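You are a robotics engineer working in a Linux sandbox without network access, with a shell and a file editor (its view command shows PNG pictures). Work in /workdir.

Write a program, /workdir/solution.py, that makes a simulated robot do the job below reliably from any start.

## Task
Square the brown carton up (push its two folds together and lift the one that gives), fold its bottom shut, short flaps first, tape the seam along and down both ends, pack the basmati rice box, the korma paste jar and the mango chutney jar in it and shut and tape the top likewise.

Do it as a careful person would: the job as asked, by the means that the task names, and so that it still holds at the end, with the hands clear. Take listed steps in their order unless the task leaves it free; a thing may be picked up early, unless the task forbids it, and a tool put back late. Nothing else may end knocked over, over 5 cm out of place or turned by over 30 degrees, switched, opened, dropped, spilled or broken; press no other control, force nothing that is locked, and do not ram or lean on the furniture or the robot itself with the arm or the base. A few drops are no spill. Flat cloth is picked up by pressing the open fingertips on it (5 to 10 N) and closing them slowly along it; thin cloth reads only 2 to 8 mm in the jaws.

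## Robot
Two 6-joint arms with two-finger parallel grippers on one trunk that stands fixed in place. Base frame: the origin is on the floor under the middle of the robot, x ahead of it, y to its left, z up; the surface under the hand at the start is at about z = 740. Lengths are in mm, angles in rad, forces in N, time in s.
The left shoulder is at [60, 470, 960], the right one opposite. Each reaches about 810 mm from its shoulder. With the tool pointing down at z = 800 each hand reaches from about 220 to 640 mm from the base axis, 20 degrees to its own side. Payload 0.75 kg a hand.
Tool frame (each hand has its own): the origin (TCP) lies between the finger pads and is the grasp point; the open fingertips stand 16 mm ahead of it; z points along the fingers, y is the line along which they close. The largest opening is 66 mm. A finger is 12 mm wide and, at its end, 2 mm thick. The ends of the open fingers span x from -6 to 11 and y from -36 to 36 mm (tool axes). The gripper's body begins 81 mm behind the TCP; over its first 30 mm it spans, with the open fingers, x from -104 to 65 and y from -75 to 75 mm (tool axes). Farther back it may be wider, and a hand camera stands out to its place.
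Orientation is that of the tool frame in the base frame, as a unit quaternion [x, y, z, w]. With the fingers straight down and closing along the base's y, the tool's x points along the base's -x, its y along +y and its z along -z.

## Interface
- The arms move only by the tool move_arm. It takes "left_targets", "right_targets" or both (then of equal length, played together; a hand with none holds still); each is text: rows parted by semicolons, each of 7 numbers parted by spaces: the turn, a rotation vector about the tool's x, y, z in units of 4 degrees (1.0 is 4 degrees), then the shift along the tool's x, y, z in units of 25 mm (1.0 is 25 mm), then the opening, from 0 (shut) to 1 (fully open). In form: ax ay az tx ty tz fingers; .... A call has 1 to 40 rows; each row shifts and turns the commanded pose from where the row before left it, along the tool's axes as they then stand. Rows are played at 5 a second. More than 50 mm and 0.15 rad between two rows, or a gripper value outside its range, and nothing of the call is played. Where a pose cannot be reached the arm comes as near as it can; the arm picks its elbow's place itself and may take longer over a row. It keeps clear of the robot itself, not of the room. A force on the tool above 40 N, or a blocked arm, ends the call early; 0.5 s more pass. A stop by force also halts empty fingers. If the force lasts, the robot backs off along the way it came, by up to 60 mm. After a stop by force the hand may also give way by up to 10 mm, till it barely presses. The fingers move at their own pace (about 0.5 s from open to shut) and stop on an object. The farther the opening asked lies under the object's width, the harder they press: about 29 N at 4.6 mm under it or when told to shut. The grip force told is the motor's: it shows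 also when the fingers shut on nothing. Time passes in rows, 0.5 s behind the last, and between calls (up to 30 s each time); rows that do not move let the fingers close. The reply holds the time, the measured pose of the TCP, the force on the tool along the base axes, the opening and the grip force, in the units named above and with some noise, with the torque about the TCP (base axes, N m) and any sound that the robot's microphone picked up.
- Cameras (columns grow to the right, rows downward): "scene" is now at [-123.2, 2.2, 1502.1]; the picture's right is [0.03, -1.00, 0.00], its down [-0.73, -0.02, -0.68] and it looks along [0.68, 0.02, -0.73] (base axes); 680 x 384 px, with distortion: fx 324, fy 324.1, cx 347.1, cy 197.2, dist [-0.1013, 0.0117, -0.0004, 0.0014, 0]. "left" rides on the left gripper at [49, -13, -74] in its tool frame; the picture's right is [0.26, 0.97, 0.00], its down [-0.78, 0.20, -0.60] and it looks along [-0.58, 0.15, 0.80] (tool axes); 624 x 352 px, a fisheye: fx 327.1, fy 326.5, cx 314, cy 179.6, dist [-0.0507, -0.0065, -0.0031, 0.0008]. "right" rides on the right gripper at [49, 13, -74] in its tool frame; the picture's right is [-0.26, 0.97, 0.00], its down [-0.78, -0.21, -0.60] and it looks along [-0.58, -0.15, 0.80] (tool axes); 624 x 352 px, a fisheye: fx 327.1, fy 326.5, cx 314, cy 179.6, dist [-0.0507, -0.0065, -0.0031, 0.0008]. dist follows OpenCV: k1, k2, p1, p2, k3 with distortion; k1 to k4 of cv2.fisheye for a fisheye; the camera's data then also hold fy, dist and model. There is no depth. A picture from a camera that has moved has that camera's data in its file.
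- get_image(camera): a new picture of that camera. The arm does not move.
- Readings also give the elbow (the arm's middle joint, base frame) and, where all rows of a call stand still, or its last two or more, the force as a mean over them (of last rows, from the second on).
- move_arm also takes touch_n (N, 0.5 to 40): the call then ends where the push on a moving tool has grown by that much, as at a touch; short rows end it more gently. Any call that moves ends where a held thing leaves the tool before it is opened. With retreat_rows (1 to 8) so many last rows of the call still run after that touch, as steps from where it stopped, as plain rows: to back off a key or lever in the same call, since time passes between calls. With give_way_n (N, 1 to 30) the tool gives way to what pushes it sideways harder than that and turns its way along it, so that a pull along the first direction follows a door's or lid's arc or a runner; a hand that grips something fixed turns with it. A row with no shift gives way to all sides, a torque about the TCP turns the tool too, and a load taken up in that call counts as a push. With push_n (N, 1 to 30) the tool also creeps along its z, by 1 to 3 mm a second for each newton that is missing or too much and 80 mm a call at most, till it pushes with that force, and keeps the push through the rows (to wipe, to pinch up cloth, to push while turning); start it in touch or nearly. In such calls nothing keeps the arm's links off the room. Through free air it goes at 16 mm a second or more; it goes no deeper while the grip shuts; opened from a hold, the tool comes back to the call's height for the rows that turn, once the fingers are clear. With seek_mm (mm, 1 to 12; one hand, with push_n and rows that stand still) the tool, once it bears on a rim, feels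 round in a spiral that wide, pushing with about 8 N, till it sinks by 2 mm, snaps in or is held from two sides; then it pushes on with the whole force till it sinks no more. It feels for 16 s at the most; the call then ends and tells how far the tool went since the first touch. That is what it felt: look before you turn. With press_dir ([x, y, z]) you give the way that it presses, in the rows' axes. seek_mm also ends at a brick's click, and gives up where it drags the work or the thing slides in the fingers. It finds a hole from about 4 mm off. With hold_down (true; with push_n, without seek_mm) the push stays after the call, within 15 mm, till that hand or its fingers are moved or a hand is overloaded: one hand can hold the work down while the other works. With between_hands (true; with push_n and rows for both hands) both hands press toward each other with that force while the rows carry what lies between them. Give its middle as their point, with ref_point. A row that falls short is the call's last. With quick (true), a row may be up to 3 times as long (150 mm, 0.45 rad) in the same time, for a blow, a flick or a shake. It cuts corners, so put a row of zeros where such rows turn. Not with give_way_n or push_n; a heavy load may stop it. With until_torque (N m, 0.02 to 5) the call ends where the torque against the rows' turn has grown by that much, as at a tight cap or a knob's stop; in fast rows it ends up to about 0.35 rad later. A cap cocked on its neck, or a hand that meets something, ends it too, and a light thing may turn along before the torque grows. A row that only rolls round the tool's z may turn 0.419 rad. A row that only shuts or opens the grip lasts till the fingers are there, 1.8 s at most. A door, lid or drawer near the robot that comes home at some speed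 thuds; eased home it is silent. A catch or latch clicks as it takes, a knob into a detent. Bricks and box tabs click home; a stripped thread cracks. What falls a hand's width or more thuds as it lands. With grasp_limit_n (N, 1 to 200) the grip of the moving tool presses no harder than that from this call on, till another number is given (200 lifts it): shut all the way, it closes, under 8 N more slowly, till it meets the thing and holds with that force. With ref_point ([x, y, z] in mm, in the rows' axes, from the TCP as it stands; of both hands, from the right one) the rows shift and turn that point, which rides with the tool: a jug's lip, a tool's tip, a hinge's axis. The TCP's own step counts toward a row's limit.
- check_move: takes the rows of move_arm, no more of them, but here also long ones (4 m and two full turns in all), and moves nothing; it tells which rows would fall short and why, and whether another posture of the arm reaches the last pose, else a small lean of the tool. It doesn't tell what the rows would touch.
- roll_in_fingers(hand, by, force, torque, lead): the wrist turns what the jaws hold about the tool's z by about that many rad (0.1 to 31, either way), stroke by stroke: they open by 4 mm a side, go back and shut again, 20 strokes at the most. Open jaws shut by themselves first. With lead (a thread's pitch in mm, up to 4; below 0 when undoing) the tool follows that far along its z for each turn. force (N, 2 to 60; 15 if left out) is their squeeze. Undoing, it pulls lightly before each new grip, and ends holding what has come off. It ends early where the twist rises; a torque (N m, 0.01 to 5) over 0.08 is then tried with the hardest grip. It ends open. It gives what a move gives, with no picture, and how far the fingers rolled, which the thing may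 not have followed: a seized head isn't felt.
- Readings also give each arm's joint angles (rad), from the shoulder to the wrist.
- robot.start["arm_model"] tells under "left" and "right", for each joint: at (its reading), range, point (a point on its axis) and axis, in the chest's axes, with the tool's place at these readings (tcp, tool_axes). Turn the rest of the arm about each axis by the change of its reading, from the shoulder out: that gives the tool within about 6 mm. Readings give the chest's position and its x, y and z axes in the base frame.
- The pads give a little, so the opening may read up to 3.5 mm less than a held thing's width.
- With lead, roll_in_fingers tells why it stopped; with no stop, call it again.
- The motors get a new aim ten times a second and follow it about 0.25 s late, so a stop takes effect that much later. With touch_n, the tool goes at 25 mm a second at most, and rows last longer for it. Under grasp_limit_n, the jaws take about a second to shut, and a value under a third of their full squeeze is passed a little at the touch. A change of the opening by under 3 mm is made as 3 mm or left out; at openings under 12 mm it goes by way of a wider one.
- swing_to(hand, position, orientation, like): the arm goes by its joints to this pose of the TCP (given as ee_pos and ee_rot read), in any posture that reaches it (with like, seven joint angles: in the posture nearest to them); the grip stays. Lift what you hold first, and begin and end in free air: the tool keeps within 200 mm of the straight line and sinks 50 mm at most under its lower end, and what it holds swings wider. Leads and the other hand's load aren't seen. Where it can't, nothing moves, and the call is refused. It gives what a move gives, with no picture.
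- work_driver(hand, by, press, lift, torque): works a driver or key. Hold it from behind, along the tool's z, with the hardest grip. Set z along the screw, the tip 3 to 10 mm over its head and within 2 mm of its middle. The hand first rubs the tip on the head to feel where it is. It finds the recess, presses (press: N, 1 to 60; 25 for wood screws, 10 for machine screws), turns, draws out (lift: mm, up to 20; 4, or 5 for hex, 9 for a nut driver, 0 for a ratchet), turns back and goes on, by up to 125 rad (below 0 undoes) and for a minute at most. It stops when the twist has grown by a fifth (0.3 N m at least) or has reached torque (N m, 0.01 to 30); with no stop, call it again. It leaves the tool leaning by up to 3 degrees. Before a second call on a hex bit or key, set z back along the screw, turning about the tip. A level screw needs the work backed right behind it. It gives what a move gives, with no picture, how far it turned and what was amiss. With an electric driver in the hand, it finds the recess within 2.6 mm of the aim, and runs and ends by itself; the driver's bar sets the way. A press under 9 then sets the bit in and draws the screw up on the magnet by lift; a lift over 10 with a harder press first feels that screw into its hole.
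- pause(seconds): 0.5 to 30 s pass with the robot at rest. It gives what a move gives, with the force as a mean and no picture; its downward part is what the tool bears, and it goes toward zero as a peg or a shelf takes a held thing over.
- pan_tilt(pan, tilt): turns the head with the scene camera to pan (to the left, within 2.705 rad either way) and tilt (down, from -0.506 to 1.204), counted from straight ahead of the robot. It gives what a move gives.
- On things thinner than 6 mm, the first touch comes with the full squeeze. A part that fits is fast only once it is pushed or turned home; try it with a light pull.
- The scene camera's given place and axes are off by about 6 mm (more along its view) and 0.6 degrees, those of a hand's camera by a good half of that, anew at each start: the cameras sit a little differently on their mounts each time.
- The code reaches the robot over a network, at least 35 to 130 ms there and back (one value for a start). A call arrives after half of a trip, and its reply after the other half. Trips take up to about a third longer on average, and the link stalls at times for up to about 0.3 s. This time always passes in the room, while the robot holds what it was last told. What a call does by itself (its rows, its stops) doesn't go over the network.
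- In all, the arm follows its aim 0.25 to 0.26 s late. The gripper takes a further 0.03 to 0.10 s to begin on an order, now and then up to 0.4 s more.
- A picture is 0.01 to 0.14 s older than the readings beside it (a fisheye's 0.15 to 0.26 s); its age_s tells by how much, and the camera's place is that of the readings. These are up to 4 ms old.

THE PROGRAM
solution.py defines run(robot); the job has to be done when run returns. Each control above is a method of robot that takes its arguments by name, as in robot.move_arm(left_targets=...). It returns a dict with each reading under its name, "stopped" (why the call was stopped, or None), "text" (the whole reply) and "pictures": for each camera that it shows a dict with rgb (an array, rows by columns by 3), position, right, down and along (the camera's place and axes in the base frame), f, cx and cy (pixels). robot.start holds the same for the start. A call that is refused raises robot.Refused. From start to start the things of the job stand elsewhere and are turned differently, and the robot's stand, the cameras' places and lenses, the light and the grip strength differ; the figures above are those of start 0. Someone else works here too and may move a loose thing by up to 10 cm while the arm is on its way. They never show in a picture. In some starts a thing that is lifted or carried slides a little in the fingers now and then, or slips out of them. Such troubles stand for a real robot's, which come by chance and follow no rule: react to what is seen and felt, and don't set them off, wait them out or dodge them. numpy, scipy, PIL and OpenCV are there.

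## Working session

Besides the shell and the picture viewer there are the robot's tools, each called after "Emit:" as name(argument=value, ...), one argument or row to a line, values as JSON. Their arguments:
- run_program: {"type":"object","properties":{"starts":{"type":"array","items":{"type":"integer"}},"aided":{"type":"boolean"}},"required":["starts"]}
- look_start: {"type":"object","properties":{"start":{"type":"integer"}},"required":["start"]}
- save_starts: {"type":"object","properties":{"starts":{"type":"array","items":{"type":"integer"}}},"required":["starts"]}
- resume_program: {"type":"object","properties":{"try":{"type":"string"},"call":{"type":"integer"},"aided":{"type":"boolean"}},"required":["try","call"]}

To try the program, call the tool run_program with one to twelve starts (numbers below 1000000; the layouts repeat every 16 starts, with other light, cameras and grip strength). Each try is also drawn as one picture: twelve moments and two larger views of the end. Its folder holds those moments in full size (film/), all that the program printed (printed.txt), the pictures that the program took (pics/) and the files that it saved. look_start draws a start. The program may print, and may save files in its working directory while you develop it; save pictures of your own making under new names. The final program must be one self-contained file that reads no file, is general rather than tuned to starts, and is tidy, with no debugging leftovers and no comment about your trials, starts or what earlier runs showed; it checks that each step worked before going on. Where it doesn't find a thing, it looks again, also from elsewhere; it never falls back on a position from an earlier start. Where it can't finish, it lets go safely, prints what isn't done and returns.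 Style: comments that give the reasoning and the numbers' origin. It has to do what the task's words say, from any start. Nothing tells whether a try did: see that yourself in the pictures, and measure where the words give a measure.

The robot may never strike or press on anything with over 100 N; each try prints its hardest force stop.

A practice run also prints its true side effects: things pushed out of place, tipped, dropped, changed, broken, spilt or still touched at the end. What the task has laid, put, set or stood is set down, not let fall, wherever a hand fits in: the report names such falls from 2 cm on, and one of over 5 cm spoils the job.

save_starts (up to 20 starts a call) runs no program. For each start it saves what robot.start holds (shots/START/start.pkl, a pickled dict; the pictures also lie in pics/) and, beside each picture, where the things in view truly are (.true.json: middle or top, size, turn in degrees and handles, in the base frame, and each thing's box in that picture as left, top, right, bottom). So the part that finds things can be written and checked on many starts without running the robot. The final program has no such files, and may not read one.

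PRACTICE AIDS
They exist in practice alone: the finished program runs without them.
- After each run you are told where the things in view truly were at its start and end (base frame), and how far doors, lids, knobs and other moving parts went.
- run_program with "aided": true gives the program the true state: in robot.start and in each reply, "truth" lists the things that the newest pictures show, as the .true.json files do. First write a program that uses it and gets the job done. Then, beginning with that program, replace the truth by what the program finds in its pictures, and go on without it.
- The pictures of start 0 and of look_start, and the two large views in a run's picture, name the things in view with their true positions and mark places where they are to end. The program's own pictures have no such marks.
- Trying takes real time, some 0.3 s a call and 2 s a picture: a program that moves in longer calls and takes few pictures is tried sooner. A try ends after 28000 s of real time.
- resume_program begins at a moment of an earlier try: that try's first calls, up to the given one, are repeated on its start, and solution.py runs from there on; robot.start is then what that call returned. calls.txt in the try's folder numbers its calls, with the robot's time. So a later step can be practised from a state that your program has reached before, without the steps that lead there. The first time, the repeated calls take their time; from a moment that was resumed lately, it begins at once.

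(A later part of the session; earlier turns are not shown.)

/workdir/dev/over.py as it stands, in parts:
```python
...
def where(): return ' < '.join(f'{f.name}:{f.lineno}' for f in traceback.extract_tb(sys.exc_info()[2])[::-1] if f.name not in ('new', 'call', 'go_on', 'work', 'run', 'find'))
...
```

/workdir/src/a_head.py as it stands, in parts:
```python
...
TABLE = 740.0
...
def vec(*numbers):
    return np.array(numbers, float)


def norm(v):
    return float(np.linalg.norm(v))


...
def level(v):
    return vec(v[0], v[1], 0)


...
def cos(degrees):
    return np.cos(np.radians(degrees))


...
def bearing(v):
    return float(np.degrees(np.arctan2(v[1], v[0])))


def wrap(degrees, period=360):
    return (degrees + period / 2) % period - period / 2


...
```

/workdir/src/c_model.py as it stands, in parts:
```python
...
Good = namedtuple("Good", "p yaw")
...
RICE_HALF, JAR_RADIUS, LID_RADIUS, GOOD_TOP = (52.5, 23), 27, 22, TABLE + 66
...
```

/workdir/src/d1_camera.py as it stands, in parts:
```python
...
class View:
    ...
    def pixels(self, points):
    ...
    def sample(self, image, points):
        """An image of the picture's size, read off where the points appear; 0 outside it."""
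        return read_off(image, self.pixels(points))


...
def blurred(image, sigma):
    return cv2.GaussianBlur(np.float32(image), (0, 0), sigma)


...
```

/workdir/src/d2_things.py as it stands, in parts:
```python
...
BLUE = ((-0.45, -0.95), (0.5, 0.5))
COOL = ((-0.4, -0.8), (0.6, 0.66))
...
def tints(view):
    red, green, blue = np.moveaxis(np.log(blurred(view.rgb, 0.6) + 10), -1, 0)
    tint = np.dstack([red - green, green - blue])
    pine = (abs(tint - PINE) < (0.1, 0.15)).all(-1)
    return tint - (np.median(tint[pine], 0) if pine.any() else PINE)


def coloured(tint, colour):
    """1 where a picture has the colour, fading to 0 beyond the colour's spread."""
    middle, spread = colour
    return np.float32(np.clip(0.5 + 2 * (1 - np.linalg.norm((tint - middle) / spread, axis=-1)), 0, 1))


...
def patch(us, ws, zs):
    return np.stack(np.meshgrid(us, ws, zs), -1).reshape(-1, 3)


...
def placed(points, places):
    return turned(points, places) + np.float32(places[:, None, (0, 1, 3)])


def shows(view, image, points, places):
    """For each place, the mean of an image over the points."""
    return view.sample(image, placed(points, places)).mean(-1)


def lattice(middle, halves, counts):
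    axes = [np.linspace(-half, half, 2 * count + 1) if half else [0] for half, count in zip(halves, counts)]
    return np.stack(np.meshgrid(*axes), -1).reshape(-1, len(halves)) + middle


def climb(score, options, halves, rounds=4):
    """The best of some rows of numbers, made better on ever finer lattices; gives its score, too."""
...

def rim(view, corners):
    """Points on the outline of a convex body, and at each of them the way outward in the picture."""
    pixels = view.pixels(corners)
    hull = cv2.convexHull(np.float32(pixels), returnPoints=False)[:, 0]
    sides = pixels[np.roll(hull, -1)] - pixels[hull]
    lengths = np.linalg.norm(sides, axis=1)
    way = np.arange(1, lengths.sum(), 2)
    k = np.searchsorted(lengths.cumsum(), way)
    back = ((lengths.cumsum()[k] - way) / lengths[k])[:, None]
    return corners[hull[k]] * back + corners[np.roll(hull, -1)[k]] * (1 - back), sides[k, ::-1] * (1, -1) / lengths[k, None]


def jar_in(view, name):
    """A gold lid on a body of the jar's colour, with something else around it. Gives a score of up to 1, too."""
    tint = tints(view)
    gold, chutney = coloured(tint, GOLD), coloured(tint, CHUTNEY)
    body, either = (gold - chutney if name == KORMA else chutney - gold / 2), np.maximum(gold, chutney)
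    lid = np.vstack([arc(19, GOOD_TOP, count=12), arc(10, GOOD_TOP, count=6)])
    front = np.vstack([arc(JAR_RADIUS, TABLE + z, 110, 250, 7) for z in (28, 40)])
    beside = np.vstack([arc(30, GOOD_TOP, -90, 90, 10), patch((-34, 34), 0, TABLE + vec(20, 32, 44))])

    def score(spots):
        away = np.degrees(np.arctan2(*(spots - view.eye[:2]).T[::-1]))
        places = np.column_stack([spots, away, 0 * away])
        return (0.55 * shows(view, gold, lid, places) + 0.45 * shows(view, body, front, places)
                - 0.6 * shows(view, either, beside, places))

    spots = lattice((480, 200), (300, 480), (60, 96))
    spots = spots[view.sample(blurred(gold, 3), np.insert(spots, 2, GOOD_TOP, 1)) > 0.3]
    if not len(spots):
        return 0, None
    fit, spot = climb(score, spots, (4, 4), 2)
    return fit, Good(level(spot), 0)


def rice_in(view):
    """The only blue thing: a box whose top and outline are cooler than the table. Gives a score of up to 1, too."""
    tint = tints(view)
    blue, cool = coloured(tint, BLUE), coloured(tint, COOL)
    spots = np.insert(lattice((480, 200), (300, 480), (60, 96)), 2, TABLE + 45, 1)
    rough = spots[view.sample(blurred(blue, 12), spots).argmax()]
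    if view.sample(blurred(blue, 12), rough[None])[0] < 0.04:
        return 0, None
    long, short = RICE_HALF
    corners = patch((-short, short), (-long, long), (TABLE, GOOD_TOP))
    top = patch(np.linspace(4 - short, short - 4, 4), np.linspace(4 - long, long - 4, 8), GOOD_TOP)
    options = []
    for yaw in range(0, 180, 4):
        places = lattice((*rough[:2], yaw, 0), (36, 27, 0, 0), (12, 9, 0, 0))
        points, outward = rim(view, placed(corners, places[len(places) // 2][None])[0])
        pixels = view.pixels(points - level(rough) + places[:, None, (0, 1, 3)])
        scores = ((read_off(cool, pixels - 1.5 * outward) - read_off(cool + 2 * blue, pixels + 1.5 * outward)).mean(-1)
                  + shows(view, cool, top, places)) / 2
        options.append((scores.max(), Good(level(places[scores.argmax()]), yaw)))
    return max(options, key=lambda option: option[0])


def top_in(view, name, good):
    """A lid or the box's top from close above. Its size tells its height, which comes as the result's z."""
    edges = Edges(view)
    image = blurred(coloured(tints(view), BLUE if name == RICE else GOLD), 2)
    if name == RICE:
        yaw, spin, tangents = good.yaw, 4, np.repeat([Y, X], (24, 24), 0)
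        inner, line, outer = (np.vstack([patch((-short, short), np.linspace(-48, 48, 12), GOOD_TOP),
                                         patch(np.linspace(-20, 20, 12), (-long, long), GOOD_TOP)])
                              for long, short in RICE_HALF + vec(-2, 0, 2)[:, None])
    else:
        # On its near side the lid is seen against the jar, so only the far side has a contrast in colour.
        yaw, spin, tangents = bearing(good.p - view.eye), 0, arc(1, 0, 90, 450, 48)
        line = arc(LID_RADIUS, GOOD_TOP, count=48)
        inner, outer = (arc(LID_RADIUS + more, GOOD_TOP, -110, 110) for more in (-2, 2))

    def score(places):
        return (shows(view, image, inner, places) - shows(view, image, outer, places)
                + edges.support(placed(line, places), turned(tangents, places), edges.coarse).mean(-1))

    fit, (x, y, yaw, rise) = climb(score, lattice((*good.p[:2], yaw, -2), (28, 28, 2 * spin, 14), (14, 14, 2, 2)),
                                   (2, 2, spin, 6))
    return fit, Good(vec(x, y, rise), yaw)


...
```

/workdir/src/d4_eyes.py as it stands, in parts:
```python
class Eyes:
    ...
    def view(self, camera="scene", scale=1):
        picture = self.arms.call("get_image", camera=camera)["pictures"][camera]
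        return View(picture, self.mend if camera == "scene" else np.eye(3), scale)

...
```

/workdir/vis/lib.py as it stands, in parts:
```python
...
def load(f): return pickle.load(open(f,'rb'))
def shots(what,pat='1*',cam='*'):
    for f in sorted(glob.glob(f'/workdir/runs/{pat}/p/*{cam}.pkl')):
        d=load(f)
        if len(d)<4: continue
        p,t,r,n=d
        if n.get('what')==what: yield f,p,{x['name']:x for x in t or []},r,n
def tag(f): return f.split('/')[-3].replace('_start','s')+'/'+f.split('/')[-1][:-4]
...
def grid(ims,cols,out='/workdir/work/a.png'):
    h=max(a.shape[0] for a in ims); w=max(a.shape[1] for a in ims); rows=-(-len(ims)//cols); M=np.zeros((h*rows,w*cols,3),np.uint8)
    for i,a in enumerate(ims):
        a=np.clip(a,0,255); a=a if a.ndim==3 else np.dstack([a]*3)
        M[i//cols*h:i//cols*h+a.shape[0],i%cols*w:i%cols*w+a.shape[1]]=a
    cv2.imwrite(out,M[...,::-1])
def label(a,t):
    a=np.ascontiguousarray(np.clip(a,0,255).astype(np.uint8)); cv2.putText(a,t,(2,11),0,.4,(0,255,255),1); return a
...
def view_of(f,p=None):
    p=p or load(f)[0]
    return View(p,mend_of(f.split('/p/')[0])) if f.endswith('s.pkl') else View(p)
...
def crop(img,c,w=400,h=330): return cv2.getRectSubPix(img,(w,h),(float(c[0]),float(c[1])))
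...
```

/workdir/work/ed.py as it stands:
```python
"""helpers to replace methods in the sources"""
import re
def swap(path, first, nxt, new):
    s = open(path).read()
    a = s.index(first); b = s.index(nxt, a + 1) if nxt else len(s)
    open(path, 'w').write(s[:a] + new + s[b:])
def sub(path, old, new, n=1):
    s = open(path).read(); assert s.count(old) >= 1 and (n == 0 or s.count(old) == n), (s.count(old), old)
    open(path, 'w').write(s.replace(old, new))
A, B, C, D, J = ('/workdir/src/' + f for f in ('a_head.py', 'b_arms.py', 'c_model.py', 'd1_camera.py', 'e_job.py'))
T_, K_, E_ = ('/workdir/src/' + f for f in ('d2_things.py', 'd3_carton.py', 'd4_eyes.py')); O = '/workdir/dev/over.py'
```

```bash
cd /workdir && cat dev/over.py; cat bld; ls shots | head -50; grep -l "rice_in" vis/*.py
```

```text
# ---------------- development overlay ----------------
import os, pickle, sys, traceback, time
np.set_printoptions(precision=1, suppress=True, linewidth=220)
TRUTH = {}; FRESH = set(); N = [0]
def _short(n): return n.replace('brown carton ', '')
_call = Arms.call
def call(self, control, **k):
    N[0] += 1
    try: r = _call(self, control, **k)
    except Setback:
        N[0] -= 1; raise
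    if control in ('get_image', 'move_arm') and r.get('truth'): FRESH.clear()
    for t in r.get('truth', []):
        TRUTH[_short(t['name'])] = t
        if control in ('get_image', 'move_arm'): FRESH.add(_short(t['name']))
    for l in r['text'].split('\n'):
        if not l.startswith(('time', 'left_', 'right_', 'chest', 'head pan', 'taken', 'stops so far', 'left joints allow', 'right joints allow', 'heard: rip')) or 'snap' in l or 'thud' in l: print(f'    >>[{N[0]}]', l[:250])
    if control == 'get_image':
        c = k['camera']; os.makedirs('p', exist_ok=True); p = r['pictures'][c]
        pickle.dump((p, r.get('truth'), {a: v for a, v in self.reply.items() if a not in ('pictures', 'truth')}, dict(NOTE)), open(f'p/{N[0]:03d}{c[0]}.pkl', 'wb'))
    elif VERBOSE[0] and control in ('move_arm', 'swing_to'):
        hs = [h for h in HANDS if h + '_targets' in k or k.get('hand') == h]
        print(f'  [{N[0]}]', *[f'{h[0]} {self.measured(h).p.round().astype(int)} e{(self.measured(h).p - self.aim[h].p).round().astype(int)} F{self.force(h).round().astype(int)} w{self.width(h)} |' for h in hs], (gun_brief(self, r) if JOB[0].gun_rest else brief()) if control == 'move_arm' else '')
        if VERBOSE[0] > 1:
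            if VERBOSE[0] == 2 and 'tape' in LOUD and not (JOB[0].gun_rest and self.measured('right').p[1] > -300): return r
            NOTE.clear(); NOTE['what'] = 'film'; self.call('get_image', camera='scene')
            if JOB[0].gun_rest: print('        ', gun_brief(self, r))
            for c in ('right', 'left')[:VERBOSE[0] - 2]: self.call('get_image', camera=c)
    return r
Arms.call = call
VERBOSE = [0]; NOTE = {}
WALLS = ('left', 'right', 'front', 'back')
def angles(all=False):
    return ' '.join(''.join(w[0] for w in k.split()) + f"={TRUTH[k]['now']:.0f}" for k in sorted(FRESH) if 'now' in TRUTH[k] and 1.5 < abs(TRUTH[k]['now']) and (k == "left wall" or not 88 < TRUTH[k]["now"] < 92) and k not in ('back wall', 'right wall'))
def gun_brief(a, r):
    j = JOB[0]; f = j.carton.frame; top = vec(0, 0, HINGE.get(j.carton.stance, 0) + 2); m = a.measured('right')
    return f'est {(j.roller_at(f) - top).round().astype(int)}' + (f' true {(f.local(true_roller(TRUTH, m.axes)) - top).round().astype(int)}' if 'red tape gun' in FRESH else '') + ' RIP' * r['text'].replace('grip', '').count('rip')
def brief():
    try: c = true_carton(TRUTH, FRESH, JOB[0].carton)
    except Exception: c = None
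    return (f"({c.frame.c[0]:.0f},{c.frame.c[1]:.0f}) {wrap(c.frame.psi):.0f} t{NOTE['tilt']:.0f} " if c else '') + angles()
def true_carton(T, fresh, guess=None):
    sh = next((f(T[k]['now']) for k, f in (('left wall', lambda a: a), ('right wall', lambda a: a), ('back wall', lambda a: 180 - a)) if k in fresh and 'now' in T[k]), T['left wall']['now'] if 'left wall' in T else guess.shear if guess else 90)
    d = vec(-sin(sh), -cos(sh), 0)
    mid = {'front': -76.75 * d, 'back': 76.75 * d, 'left': 111.75 * Y, 'right': -111.75 * Y}
    if sh < 60:
        o = -75 * d; n = vec(-cos(sh), sin(sh), 0); e = 3.5 * X
        mid = {'front': o, 'back': -o - e, 'left': 110 * Y - e, 'right': -110 * Y}
    A, B = [], []
    for s in WALLS:
        k = 'brown carton' if s == 'front' else s + ' wall'
        if k in fresh: A.append(mid[s]); B.append(T[k]['centre'])
        for end, z in (('bottom', -1), ('top', 1)):
            k = f'{s} {end} flap'
            if k in fresh: A.append(mid[s] + z * Z * (51 if s in ('front', 'back') else 47)); B.append(T[k]['pivot'])
    if 'brown carton' in fresh and 'inside' in fresh:
        C = vec(*T['brown carton']['centre']); y = heading(T['brown carton']['yaw']); y = y * np.sign(y @ (guess.frame.u if guess else Y))
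        A += [mid['front'] + vec(-76.5, 0, -45), mid['front'] + 100 * Y]; B += [T['inside']['top'], C + 100 * y]
    if len(A) < 3: return None
    A, B = np.array(A), np.array(B, float); R = Rotation.align_vectors(B - B.mean(0), A - A.mean(0))[0].as_matrix(); c = B.mean(0) - R @ A.mean(0)
    st = max(((LYING, -R[2, 0]), (ON_SIDE, R[2, 0]), (UPRIGHT, R[2, 2]), (BOTTOM_UP, -R[2, 2]), ('end', abs(R[2, 1]))), key=lambda x: x[1])
    if st[0] == LYING: c = c + R @ mid['front']
    flaps = tuple(T[k]['now'] if k in T else (guess.flaps[i] if guess else 0) for i, k in enumerate(f'{s} {e} flap' for e in ('bottom', 'top') for s in WALLS))
    out = Carton(st[0], Frame(c, bearing(R[:, 1]) - 90), sh, flaps); NOTE['tilt'] = np.degrees(np.arccos(min(1, st[1]))); NOTE['z'] = c[2]
    return out
def tell(c): return f'{c.stance} {c.frame.c[:2]} psi {wrap(c.frame.psi):.1f} sh {c.shear:.0f} flaps {np.round(c.flaps).astype(int)}'
TNAME = {RICE: 'basmati rice box', KORMA: 'korma paste jar', MANGO: 'mango chutney jar'}
def true_gun(T):
    g = T['red tape gun']; return Frame(g['centre'], g['yaw'])
def true_roller(T, axes):
    g = T['red tape gun']; C = vec(*g['centre']); e = unit(C - g['handles'][0]); up = -(axes @ turn(Y, -GUN_LEAN))[:, 2]
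    gz = unit(up - e * (e @ up)); gx = turn(gz, -10.36) @ e
    return C + 138 * gx - 55 * np.cross(gz, gx)
def after(cls, name, report, what=None):
    old = getattr(cls, name)
    def new(s, *a, **k):
        NOTE.clear(); NOTE.update(what=what or name, args=plain(a)); t = time.process_time()
        r = old(s, *a, **k)
        try: print(f'   [{N[0]}] {name} {time.process_time() - t:.1f}s:', report(r, *a, **k))
        except Exception as x: print(f'   [{N[0]}] {name}: (no report: {x!r})')
        return r
    new.__name__ = name; setattr(cls, name, new)
def plain(o):
    if type(o).__name__ in ('Pose', 'Carton', 'Good'): return {'_t': type(o).__name__, 'a': plain(tuple(o))}
    if isinstance(o, Frame): return {'_t': 'Frame', 'a': (o.c, o.psi)}
    if type(o) in (list, tuple): return type(o)(map(plain, o))
    if type(o) is dict: return {k: plain(v) for k, v in o.items()}
    return o
def r_carton(c, guess, *a):
    t = true_carton(TRUTH, FRESH, guess) if TRUTH else None
    if t is None: return tell(c)
    pickle.dump((t.stance, t.frame.c, t.frame.psi, t.shear, t.flaps, NOTE['tilt'], NOTE['z']), open(f'p/{N[0]:03d}.true', 'wb'))
    d = t.frame.local(c.frame.c)[:2]; dpsi = wrap(c.frame.psi - t.frame.psi); bad = norm(d) > 12 or abs(dpsi) > 4 or abs(c.shear - t.shear) > 8 or c.stance != t.stance
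    return f"{tell(c)} | err {d} {dpsi:.1f} true {t.stance if t.stance != c.stance else ''} sh {t.shear:.0f} {np.round(t.flaps).astype(int)} tilt {NOTE['tilt']:.0f}" + (' EYE-OFF' if bad else '')
def r_good(n, g):
    t = TRUTH.get(TNAME[n]); return f'{n[0]} {g.p} {g.yaw:.0f}' + (f" err {(g.p - t['centre'])[:2]} {wrap(g.yaw - t['yaw'], 180) if n == RICE else 0:.0f} z {t['centre'][2]:.0f} tilt {t.get('tilt')}" if t else '')
def r_gun(g, *a):
    t = true_gun(TRUTH) if 'red tape gun' in TRUTH else None
    return f'{g.c[:2]} {g.psi:.0f}' + (f' err {(g.c - t.c)[:2]} {wrap(g.psi - t.psi):.0f}' if t else '')
def r_roller(r, guess, *a):
    m = JOB[0].arms.measured('right'); G = turn(Y, GUN_LEAN); f = JOB[0].carton.frame
    return f'{G @ r} guess {G @ guess} at {f.local(m.p + m.axes @ r)}' + (f' true {f.local(true_roller(TRUTH, m.axes))}' if 'red tape gun' in FRESH else '')
after(Eyes, 'calibrate', lambda r: np.degrees(Rotation.from_matrix(JOB[0].eyes.mend).as_rotvec()).round(2).tolist(), 'calib')
after(Eyes, 'carton', r_carton); after(Eyes, 'carton_by_hands', r_carton); after(Eyes, 'carton_under_hand', lambda r, h, c: c.frame.local(r.c)[:2])
after(Eyes, 'goods', lambda r, names: ' | '.join(r_good(n, g) for n, g in r.items()))
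after(Eyes, 'good_under_hand', lambda r, n, g: r_good(n, r), 'good'); after(Eyes, 'room', lambda *a: '')
after(Eyes, 'gun', r_gun); after(Eyes, 'gun_under_hand', r_gun, 'gun hover'); after(Eyes, 'roller', r_roller); after(Eyes, 'tape_on', lambda r, c: r)
_find = Eyes.find
def find(s, what, hand, detect, least, view=None):
    def told(v):
        r = detect(v); print(f'      {what} score {r[0]:.2f}' + (' LOW' if r[0] < least else '')); return r
    return _find(s, what, hand, told, least, view)
Eyes.find = find
import warnings; warnings.simplefilter("ignore")
JOB = []
def save(job):
    os.makedirs('state', exist_ok=True); a = job.arms
    pickle.dump(plain(dict(job={k: v for k, v in vars(job).items() if k not in ('arms', 'eyes')}, aim=a.aim, mend=job.eyes.mend, i=STEP[0], T=TRUTH,
                           reply={k: v for k, v in a.reply.items() if k != 'pictures'})), open(f'state/{N[0]}.pkl', 'wb')); STEP[1] = N[0]
STEP = [0, 0]
class Enough(Exception): pass
_to_do, _count, _back = Job.to_do, Job.count, Job.stand_back
def to_do(s): save(s); print(f'-- @{N[0]}'); return _to_do(s)
def count(s, name):
    if name != 'setback':
        STEP[0] += 1
        if name == STOP or STEP[0] > LAST: raise Enough
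        VERBOSE[0] = LOUD.get(name, 1); print(f'== {STEP[0]} {name} @{STEP[1]} t={s.arms.reply["time"]:.0f} real {time.time() - T0:.0f}')
    elif s.tries[name] >= PATIENCE: raise GiveUp('patience')
    return _count(s, name)
def where(): return ' < '.join(f'{f.name}:{f.lineno}' for f in traceback.extract_tb(sys.exc_info()[2])[::-1] if f.name not in ('new', 'call', 'go_on', 'work', 'run', 'find'))
def stand_back(s):
    print(f'!! [{N[0]}] {sys.exc_info()[1]} :: {where()}')
    NOTE.clear(); NOTE['what'] = 'film'; s.arms.call('get_image', camera='scene'); _back(s)
Job.to_do, Job.count, Job.stand_back = to_do, count, stand_back
def revive(o):
    if isinstance(o, dict): return globals()[o['_t']](*map(revive, o['a'])) if '_t' in o else {k: revive(v) for k, v in o.items()}
    if type(o) in (list, tuple): return type(o)(map(revive, o))
    return o
def run(robot):
    old = sys.stdout; sys.stdout = open('log.txt', 'w', buffering=1)
    job = Job(robot); JOB.append(job)
    try:
        if RESUME:
            st, n = min(((revive(pickle.load(open(f'/workdir/runs/{r}/state/{c}.pkl', 'rb'))), c) for r, c in RESUME), key=lambda x: abs(x[0]['reply']['time'] - robot.start.get('time', 0)))
            vars(job).update(st['job']); job.arms.aim = st['aim']; job.eyes.mend = st['mend']; STEP[0] = st['i']; TRUTH.update(st['T']); N[0] = n; job.arms.reply = st['reply']
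            job.tries = Counter(job.tries); job.tries['setback'] = 0; job.go_on(lost=True)
        else: job.work()
        print('== done @', N[0], f'real {time.time() - T0:.0f}')
    except Enough: print('== enough @', N[0])
    except Exception as x:
        print(f'!! END [{N[0]}] {x!r} :: {where()}')
        try: NOTE['what'] = 'film'; job.arms.call('get_image', camera='scene')
        except Exception: pass
    sys.stdout = old
T0 = time.time()
#!/usr/bin/env python3
# bld [stop=step] [patience=N] [last=N] [loud=step:level,...] [from=run@call] [x=extra.py] [final]
import sys,glob,os,py_compile
a=dict(x.split('=',1) if '=' in x else (x,1) for x in sys.argv[1:])
src=''.join(open(f).read() for f in sorted(glob.glob('/workdir/src/*.py')))
if 'final' not in a:
    res=None
    if 'from' in a:
        res=[(os.path.basename(sorted(glob.glob(f'/workdir/runs/{r}*'))[0]),int(c)) for r,c in (x.split('@') for x in a['from'].split(','))]
    loud={k:int(v) for k,v in (x.split(':') for x in a.get('loud','').split(',') if x)}
    src+=f"\nRESUME={res!r}; STOP={a.get('stop')!r}; PATIENCE={int(a.get('patience',3))}; LAST={int(a.get('last',99))}; LOUD={loud!r}\n"+open('/workdir/dev/over.py').read()
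    if 'x' in a: src+=open(a['x']).read()
open('/workdir/solution.py','w').write(src); py_compile.compile('/workdir/solution.py',doraise=True)
0
1
10
11
12
13
14
15
2
3
4
5
6
7
8
9
vis/t3.py
```

```bash
cd /workdir && cat vis/t3.py; cat > vis/rice.py <<'E'
exec(open('/workdir/vis/lib.py').read())
rows=[]
seen=set()
for f,p,T,r,n in shots('goods','1*','s'):
    t=T.get('basmati rice box')
    if not t or t['centre'][2]>776 or t.get('tilt'): continue
    key=(f.split('/')[-3].split('_')[1],round(t['centre'][0]/5),round(t['centre'][1]/5))
    if key in seen: continue
    seen.add(key)
    rows.append((f,t))
pickle.dump(rows,open('/workdir/work/rice.pkl','wb'))
for f,t in rows:
    v=view_of(f); t0=time.time(); s,g=rice_in(v)
    print(tag(f),np.round(t['centre']),round(t['yaw']),f'{s:.2f}',(g.p-t['centre'])[:2] if g else None, round(wrap(g.yaw-t['yaw'],180)) if g else None,f'{time.time()-t0:.1f}')
E
python3 vis/rice.py
```

```text
exec(open('/workdir/vis/lib.py').read())
np.set_printoptions(precision=2)
TN={RICE: 'basmati rice box', KORMA: 'korma paste jar', MANGO: 'mango chutney jar'}
R={}; ims=[]; t0=time.time()
for f,p,T,r,n in shots('goods','1*','s'):
    v=view_of(f,p)
    for nm in GOODS:
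        sc,g=rice_in(v) if nm==RICE else jar_in(v,nm)
        t=T.get(TN[nm])
        if not t or t['centre'][2]>776: print(nm[:4],'absent',round(sc,2),end='; '); continue
        e=(*(g.p-t['centre'])[:2],wrap(g.yaw-t['yaw'],180)*(nm==RICE)); R.setdefault(nm,[]).append((sc,*e))
        if norm(e[:2])>13 or abs(e[2])>7 or sc<.4: print(tag(f),nm,round(sc,2),vec(*e),t['tilt']); ims.append(label(cv2.resize(crop(p['rgb'],v.pixels(vec(*t['centre'])),90,90),None,fx=2,fy=2),tag(f)))
    sc,g=gun_in(v); t=T.get('red tape gun')
    if t:
        e=(*(g.c-t['centre'])[:2],wrap(g.psi-t['yaw'])); R.setdefault('gun',[]).append((sc,*e))
        if norm(e[:2])>19 or abs(e[2])>7: print(tag(f),'gun',round(sc,2),vec(*e))
    
print(time.time()-t0)
for k,a in R.items(): print(k,len(a),*np.percentile(a,(0,5,50,95,100),axis=0).T)
if ims: grid(ims[:27],9)
101s2/284s [510. 183. 773.] -178 0.64 [-9.  2.] 2 0.1
103s0/014s [599. 146. 773.] 169 0.62 [-13.   5.] 3 0.1
103s0/066s [343. 282. 773.] 136 0.75 [-7.  6.] 0 0.1
103s1/014s [548. 122. 773.] -7 0.71 [-12.   3.] 3 0.1
103s1/065s [328. 242. 773.] -47 0.82 [-3.  1.] -1 0.1
103s3/014s [561. 149. 773.] 129 0.56 [-5.  4.] -1 0.1
103s3/049s [300. 245. 773.] 90 0.76 [ 1. -3.] 2 0.1
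103s4/014s [576. 154. 773.] -12 0.76 [-10.   5.] 0 0.1
103s4/047s [505. 168. 773.] -45 0.89 [-5.  4.] 1 0.1
103s5/014s [664. 201. 773.] -175 0.76 [-13.  -3.] 3 0.1
103s6/014s [490. -28. 773.] -100 0.93 [0. 1.] 0 0.1
103s6/030s [289. 243. 773.] 93 0.82 [-4.  3.] -1 0.1
103s7/013s [560.  41. 773.] 42 0.86 [-3. -2.] -2 0.1
103s7/060s [245. 293. 773.] -87 0.79 [0. 2.] -1 0.1
103s8/014s [599. 126. 773.] 9 0.74 [-13.  -5.] -1 0.1
103s8/064s [311. 311. 773.] -49 0.88 [ 0. -3.] -3 0.1
105s0/069s [341. 286. 773.] 136 0.74 [-5.  7.] 0 0.1
105s3/048s [299. 248. 773.] 91 0.75 [ 1. -4.] 1 0.1
105s4/049s [505. 165. 773.] -46 0.89 [-2.  2.] 2 0.1
105s5/069s [558. 241. 773.] 89 0.77 [-1. -3.] -1 0.1
105s6/032s [288. 242. 773.] 95 0.84 [-2.  4.] 1 0.1
105s8/068s [318. 302. 773.] -49 0.89 [ 0. -1.] 1 0.1
107s1/066s [532. 178. 773.] -91 0.80 [-4.  1.] 3 0.1
107s10/015s [572. 280. 773.] 40 0.85 [3. 2.] 0 0.1
107s11/013s [507.  96. 773.] 36 0.80 [-7. -2.] 0 0.1
107s11/046s [377. 241. 773.] -42 0.79 [-5. -1.] 2 0.1
107s12/013s [308. 101. 773.] 82 0.75 [ 4. -4.] -2 0.1
107s12/031s [300. 244. 773.] 89 0.82 [ 6. -3.] -1 0.1
107s13/015s [524. 259. 773.] -13 0.79 [-3.  3.] 1 0.1
107s14/015s [484. 146. 773.] 132 0.64 [-1.  7.] 0 0.1
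107s14/048s [512. 187. 773.] 89 0.77 [0. 0.] 3 0.1
107s5/072s [559. 236. 773.] 90 0.77 [-2. -3.] 2 0.1
107s7/062s [232. 292. 773.] -87 0.78 [1. 3.] -1 0.1
107s9/015s [588. 188. 773.] -128 0.80 [-4. -1.] 0 0.1
107s9/049s [550. 213. 773.] 90 0.66 [-2. -1.] 2 0.1
108s11/049s [379. 241. 773.] -44 0.79 [-7. -1.] 0 0.1
108s8/066s [300. 320. 773.] -49 0.89 [-1. -2.] 1 0.2
109s15/013s [556. 176. 773.] -138 0.85 [4. 3.] -2 0.1
109s15/062s [532. 178. 773.] 179 0.77 [-1.  4.] 1 0.1
110s16/013s [599. 146. 773.] 169 0.65 [-13.   3.] 3 0.1
110s17/014s [548. 122. 773.] -7 0.59 [-17.   5.] 3 0.1
110s17/069s [528. 178. 773.] -90 0.83 [-5.  4.] 2 0.1
110s20/015s [575. 154. 773.] -12 0.68 [-14.   3.] 4 0.1
110s20/050s [507. 164. 773.] -46 0.82 [-6.  0.] 2 0.1
110s22/013s [490. -28. 773.] -100 0.94 [0. 1.] 0 0.1
110s22/033s [284. 241. 773.] 95 0.82 [-1. -3.] 1 0.1
110s23/013s [560.  41. 773.] 42 0.79 [0. 1.] -2 0.1
110s23/062s [240. 294. 773.] -87 0.77 [-2.  5.] -1 0.2
110s26/015s [572. 280. 773.] 40 0.75 [-12.  -8.] 0 0.1
110s28/013s [308. 101. 773.] 82 0.75 [ 1. -4.] -2 0.2
110s28/030s [299. 245. 773.] 89 0.81 [ 1. -1.] -1 0.1
110s31/013s [556. 176. 773.] -138 0.84 [2. 1.] 2 0.1
110s31/061s [535. 178. 773.] 179 0.61 [-9.  2.] 1 0.1
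111s32/014s [599. 146. 773.] 169 0.68 [-13.   3.] 3 0.1
111s32/072s [297. 334. 773.] 89 0.83 [-4.  1.] -1 0.1
111s33/014s [548. 122. 773.] -7 0.68 [-12.   5.] 3 0.1
111s33/071s [348. 280. 773.] -48 0.88 [-6.  5.] 0 0.1
111s34/014s [400.  42. 773.] 103 0.78 [-4.  0.] 1 0.1
111s34/033s [526. 187. 773.] 179 0.69 [-15.   0.] 1 0.1
111s34/099s [515. 211. 773.] 179 0.70 [-14.  -1.] 1 0.1
111s35/014s [561. 149. 773.] 129 0.59 [2. 9.] -1 0.2
111s35/035s [299. 243. 773.] 92 0.83 [1. 6.] 0 0.2
111s36/014s [576. 154. 773.] -12 0.62 [-10.  -3.] 0 0.1
111s36/053s [534. 209. 773.] -91 0.86 [ 2. -1.] -1 0.1
111s37/014s [664. 201. 773.] -175 0.65 [-57.  -9.] 7 0.1
111s38/014s [490. -28. 773.] -100 0.93 [-5. -1.] 0 0.1
111s38/050s [290. 341. 773.] 95 0.81 [-2. -1.] 1 0.2
111s39/014s [560.  41. 773.] 42 0.84 [0. 1.] -2 0.1
111s39/066s [577.  27. 773.] 42 0.80 [1. 0.] -2 0.1
111s39/085s [235. 310. 773.] -88 0.77 [-2.  2.] 0 0.1
```

```bash
cd /workdir && cat > vis/rice2.py <<'E'
exec(open('/workdir/vis/lib.py').read())
rows=pickle.load(open('/workdir/work/rice.pkl','rb')); ims=[]
for f,t in rows:
    if tag(f) not in sys.argv[1:]: continue
    v=view_of(f); tint=tints(v); s,g=rice_in(v); c=v.pixels(vec(*t['centre'])); k=6
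    for im in (v.rgb, np.dstack([coloured(tint,BLUE),coloured(tint,COOL),coloured(tint,COOL)])*255):
        a=cv2.resize(np.uint8(im),None,fx=k,fy=k,interpolation=cv2.INTER_CUBIC)
        for pl,col in (((*t['centre'][:2],t['yaw'],0),(0,255,0)),((*g.p[:2],g.yaw,0),(255,0,0))):
            for x,y in np.int32((v.pixels(placed(patch((-23,23),(-52.5,52.5),(TABLE,GOOD_TOP)),np.array([pl]))[0])+.5)*k): cv2.circle(a,(x,y),2,col,-1)
        ims.append(label(crop(a,c*k,300,300),tag(f)))
grid(ims,4)
E
python3 vis/rice2.py 111s37/014s 103s5/014s 110s17/014s 111s32/014s 111s34/033s 110s26/015s
```

```text
(no output)
```

View /workdir/work/a.png

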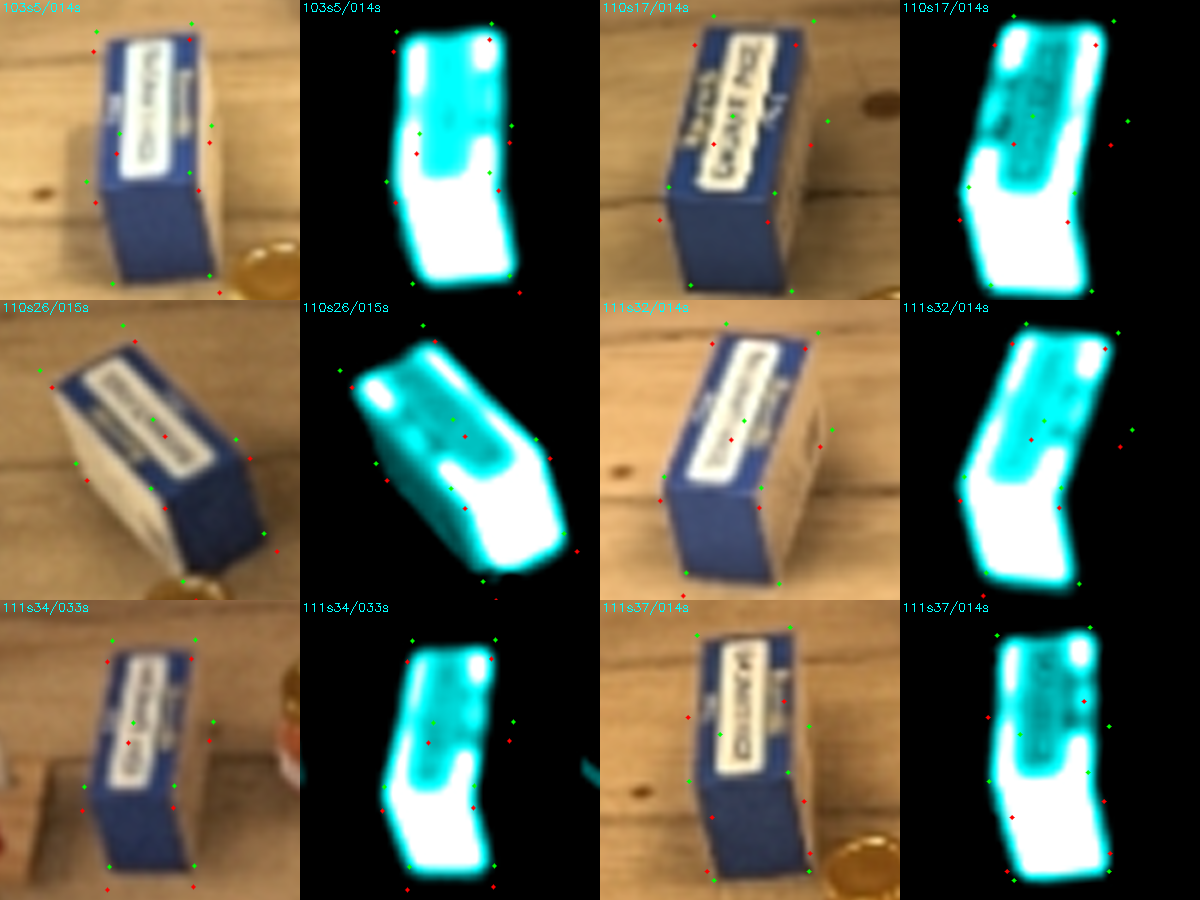

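```bash
cd /workdir && cp -r src bak/src126 && cat > work/e1.py <<'E'
exec(open('/workdir/work/ed.py').read())
swap(T_,'def rim(view, corners):','def jar_in(view, name):','')
swap(T_,'def rice_in(view):','def top_in(view, name, good):','''def rice_in(view):
    """The only blue thing: a box with blue ends and a blue and white top. Gives a score of about 1, too."""
    tint = tints(view)
    blue, cool = coloured(tint, BLUE), coloured(tint, COOL)
    spots = np.insert(lattice((480, 200), (300, 480), (60, 96)), 2, TABLE + 45, 1)
    rough = spots[view.sample(blurred(blue, 12), spots).argmax()]
    if view.sample(blurred(blue, 12), rough[None])[0] < 0.04:
        return 0, None
    sight, (long, short) = rough - view.eye, RICE_HALF
    shares = np.linspace(-0.92, 0.92, 10)
    top = patch(short * shares, long * shares, GOOD_TOP)
    end = patch(short * shares, -long, np.interp(shares, (-1, 1), (TABLE, GOOD_TOP)))

    def score(places):
        # The near end counts by how large it appears, compared with the top.
        size = cos(places[:, 2] - bearing(sight)) * norm(level(sight)) * (GOOD_TOP - TABLE) / (-2 * long * sight[2])
        return shows(view, cool, top, places) + size * (shows(view, blue, end, places) - 0.5)

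    fit, (x, y, yaw, _) = climb(score, lattice((*rough[:2], bearing(sight), 0), (60, 48, 90, 0), (10, 8, 9, 0)), (6, 6, 10, 0), 3)
    return fit, Good(vec(x, y, 0), yaw)


''')
E
python3 work/e1.py; grep -n "rim(" src/*.py; sed -i 's/^    print(tag(f),np.round/    e=vec(s,*(g.p-t["centre"])[:2],wrap(g.yaw-t["yaw"],180)); R.append(e)\n    if norm(e[1:3])>9 or abs(e[3])>4 or s<.7: print(tag(f),np.round/; s/^rows=\[\]/rows=[];R=[]/' vis/rice.py; echo 'np.set_printoptions(precision=2); print(np.percentile(R,(0,5,50,95,100),axis=0).T)' >> vis/rice.py; python3 vis/rice.py
```

```text
103s6/030s [289. 243. 773.] 93 0.97 [-5.5  5.2] 4 0.1
103s8/064s [311. 311. 773.] -49 1.01 [-6.8 -5.2] -9 0.1
105s5/069s [558. 241. 773.] 89 0.93 [-5.5 -3. ] 6 0.1
105s8/068s [318. 302. 773.] -49 1.00 [-6.  -5.5] -9 0.1
107s1/066s [532. 178. 773.] -91 0.90 [-19.   -3.5] 20 0.1
107s5/072s [559. 236. 773.] 90 0.94 [-4.2 -3. ] 6 0.1
107s9/015s [588. 188. 773.] -128 0.98 [-6.2  6.5] 4 0.1
107s9/049s [550. 213. 773.] 90 0.83 [-3.5  3.5] 4 0.1
108s11/049s [379. 241. 773.] -44 0.97 [-7.8 -6.2] -3 0.1
108s8/066s [300. 320. 773.] -49 1.01 [-6.2 -4.2] -9 0.1
109s15/062s [532. 178. 773.] 179 1.07 [8.8 3.2] -2 0.1
110s17/069s [528. 178. 773.] -90 0.97 [-16.2   3.2] -2 0.1
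110s20/050s [507. 164. 773.] -46 0.94 [-9.8 -5.2] -4 0.1
110s22/013s [490. -28. 773.] -100 1.02 [-9.8  4. ] -2 0.1
110s22/033s [284. 241. 773.] 95 0.96 [-5.5 -1.5] 4 0.1
111s36/053s [534. 209. 773.] -91 0.94 [-13.   -4.8] 0 0.1
111s38/014s [490. -28. 773.] -100 1.02 [-13.2   3.5] -4 0.1
[[  0.77   0.85   0.98   1.1    1.16]
 [-19.   -11.54  -3.12   3.64   8.75]
 [ -6.25  -5.39   0.25   6.27   7.5 ]
 [ -9.4   -4.25   0.23   4.33  19.63]]
```

```bash
cd /workdir && cat > work/e1.py <<'E'
exec(open('/workdir/work/ed.py').read())
sub(T_,'''    top = patch(short * shares, long * shares, GOOD_TOP)
''','''    top, beside = (patch(us, long * shares, GOOD_TOP) for us in (short * shares, (-short - 7, -short - 2, short + 2, short + 7)))
''')
sub(T_,'''        return shows(view, cool, top, places) + size * (shows(view, blue, end, places) - 0.5)''','''        return (shows(view, cool, top, places) - shows(view, blue, beside, places)
                + size * (shows(view, blue, end, places) - 0.5))''')
E
python3 work/e1.py;  python3 vis/rice.py
```

```text
103s4/047s [505. 168. 773.] -45 0.83 [-13.2  -8.8] -9 0.1
103s6/014s [490. -28. 773.] -100 0.89 [-29.2   0.2] -1 0.1
103s8/064s [311. 311. 773.] -49 0.79 [-12.  -10.5] -15 0.2
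105s4/049s [505. 165. 773.] -46 0.81 [-12.5  -6.2] -11 0.1
105s8/068s [318. 302. 773.] -49 0.79 [-13.5 -13. ] -13 0.1
107s1/066s [532. 178. 773.] -91 0.80 [-29.5  -6.5] 2 0.1
107s7/062s [232. 292. 773.] -87 0.80 [-20.    9.8] 17 0.1
108s11/049s [379. 241. 773.] -44 0.79 [-19.   -4.8] -21 0.1
108s8/066s [300. 320. 773.] -49 0.79 [-11.5 -10.2] -15 0.1
109s15/062s [532. 178. 773.] 179 1.06 [8.8 3.2] -1 0.1
110s17/069s [528. 178. 773.] -90 0.82 [-27.5   4. ] 5 0.1
110s20/050s [507. 164. 773.] -46 0.82 [-8.2 -6.8] -1 0.1
110s22/013s [490. -28. 773.] -100 0.91 [-28.5   1. ] -1 0.1
110s23/062s [240. 294. 773.] -87 0.79 [-8.   6.5] 3 0.1
111s33/071s [348. 280. 773.] -48 0.81 [-20.2 -12.2] -1 0.1
111s36/053s [534. 209. 773.] -91 0.82 [-22.8  -1.8] 5 0.1
111s38/014s [490. -28. 773.] -100 0.90 [-30.5   0.5] -2 0.1
111s39/085s [235. 310. 773.] -88 0.82 [-31.2   2. ] 9 0.1
[[  0.77   0.79   0.93   1.1    1.16]
 [-31.25 -28.91  -3.5    3.89   8.75]
 [-13.    -9.57  -0.12   6.27   9.75]
 [-20.55 -12.03   0.11   4.19  16.72]]
```

```bash
cd /workdir && cat > work/e1.py <<'E'
exec(open('/workdir/work/ed.py').read())
sub(T_,'''shows(view, cool, top, places) - shows''','''shows(view, (blue + cool) / 2, top, places) - shows''')
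E
python3 work/e1.py; sed -i 's/s<.7:/s<.5:/' vis/rice.py;  python3 vis/rice.py
```

```text
103s3/014s [561. 149. 773.] 129 0.45 [-3.5 -4.2] -4 0.1
103s4/047s [505. 168. 773.] -45 0.59 [-20.  -11.8] -9 0.1
103s6/014s [490. -28. 773.] -100 0.63 [-28.5   4. ] 5 0.2
103s7/060s [245. 293. 773.] -87 0.55 [-3.8  9.5] -3 0.1
103s8/064s [311. 311. 773.] -49 0.57 [-14.2 -13.5] -13 0.1
105s4/049s [505. 165. 773.] -46 0.58 [-20.  -11.5] -7 0.1
105s8/068s [318. 302. 773.] -49 0.57 [-13.5 -13. ] -13 0.2
107s1/066s [532. 178. 773.] -91 0.58 [-30.2   0.2] 7 0.1
107s7/062s [232. 292. 773.] -87 0.55 [-20.   9.] 17 0.1
107s9/049s [550. 213. 773.] 90 0.47 [-4.2 -0.2] 4 0.1
108s11/049s [379. 241. 773.] -44 0.55 [-19.8  -6.2] -19 0.1
108s8/066s [300. 320. 773.] -49 0.55 [-21.2 -17. ] 3 0.1
109s15/062s [532. 178. 773.] 179 0.75 [8.8 3.2] -1 0.1
110s17/069s [528. 178. 773.] -90 0.59 [-31.2   2.5] 5 0.1
110s20/050s [507. 164. 773.] -46 0.55 [-11.2  -4.5] -2 0.1
110s22/013s [490. -28. 773.] -100 0.68 [-29.2   1.8] -1 0.1
110s23/062s [240. 294. 773.] -87 0.51 [-20.8  10.2] 16 0.1
110s26/015s [572. 280. 773.] 40 0.64 [-9. -5.] 2 0.1
111s33/071s [348. 280. 773.] -48 0.58 [-23.2 -13. ] -3 0.1
111s36/053s [534. 209. 773.] -91 0.59 [-25.   -3.2] 7 0.1
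111s38/014s [490. -28. 773.] -100 0.67 [-31.2   1.2] -3 0.1
111s39/085s [235. 310. 773.] -88 0.57 [-31.2   1.2] 9 0.1
[[  0.45   0.53   0.66   0.79   0.84]
 [-31.25 -29.8   -4.     3.64   8.75]
 [-17.   -12.44  -0.5    5.89  10.25]
 [-19.3   -7.91   0.02   7.28  16.72]]
```

```bash
cd /workdir && python3 vis/rice2.py 103s6/014s 110s17/069s 111s39/085s 108s11/049s 103s3/014s 107s9/049s
```

```text
(no output)
```

View /workdir/work/a.png

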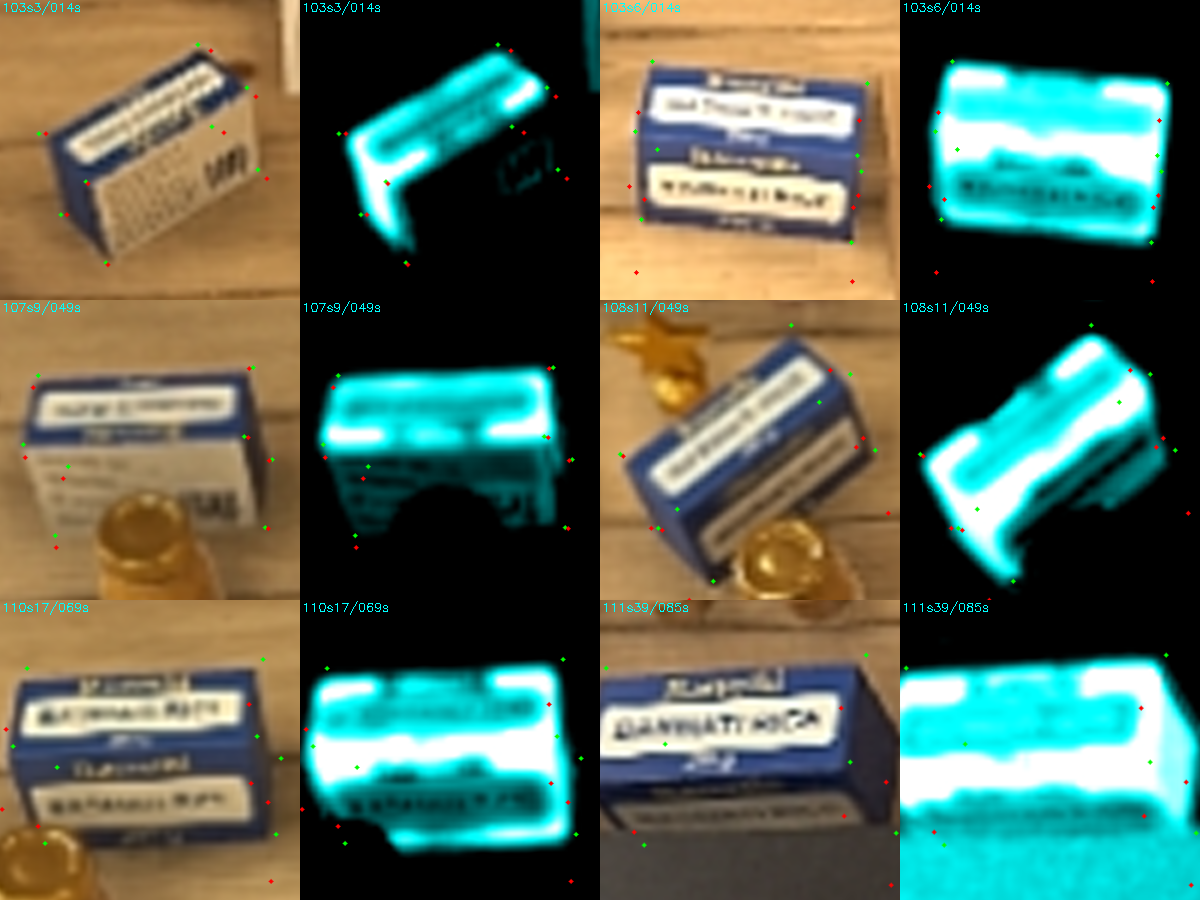

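```bash
cd /workdir && cat > work/e1.py <<'E'
exec(open('/workdir/work/ed.py').read())
swap(T_,'    sight, (long, short) = rough - view.eye, RICE_HALF','    fit, (x, y, yaw, _) = climb(score, lattice((*rough','''    sight, (long, short) = rough - view.eye, RICE_HALF
    shares = np.linspace(-0.92, 0.92, 10)
    top, left, right = (patch(us, long * shares, GOOD_TOP) for us in (short * shares, short + vec(2, 7), -short - vec(2, 7)))
    end = patch(short * shares, -long, np.interp(shares, (-1, 1), (TABLE, GOOD_TOP)))

    def score(places):
        # Behind the top is the table. The near end counts by how large it appears, compared with the top.
        askew = places[:, 2] - bearing(sight)
        behind = np.where(askew < 0, shows(view, cool, left, places), shows(view, cool, right, places))
        size = cos(askew) * norm(level(sight)) * (GOOD_TOP - TABLE) / (-2 * long * sight[2])
        return shows(view, cool, top, places) - behind / 2 + size * (shows(view, blue, end, places) - 0.5)

''')
E
python3 work/e1.py; sed -i 's/s<.5:/s<.7:/' vis/rice.py;  python3 vis/rice.py
```

```text
109s15/013s [556. 176. 773.] -138 0.99 [10.   4.5] 0 0.1
109s15/062s [532. 178. 773.] 179 1.03 [9.5 6.2] -1 0.2
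[[ 0.72  0.78  0.92  1.06  1.12]
 [-6.75 -3.77  1.    6.69 10.  ]
 [-5.75 -3.02  2.25  6.25  8.25]
 [-2.47 -1.95  0.08  1.65  3.2 ]]
```

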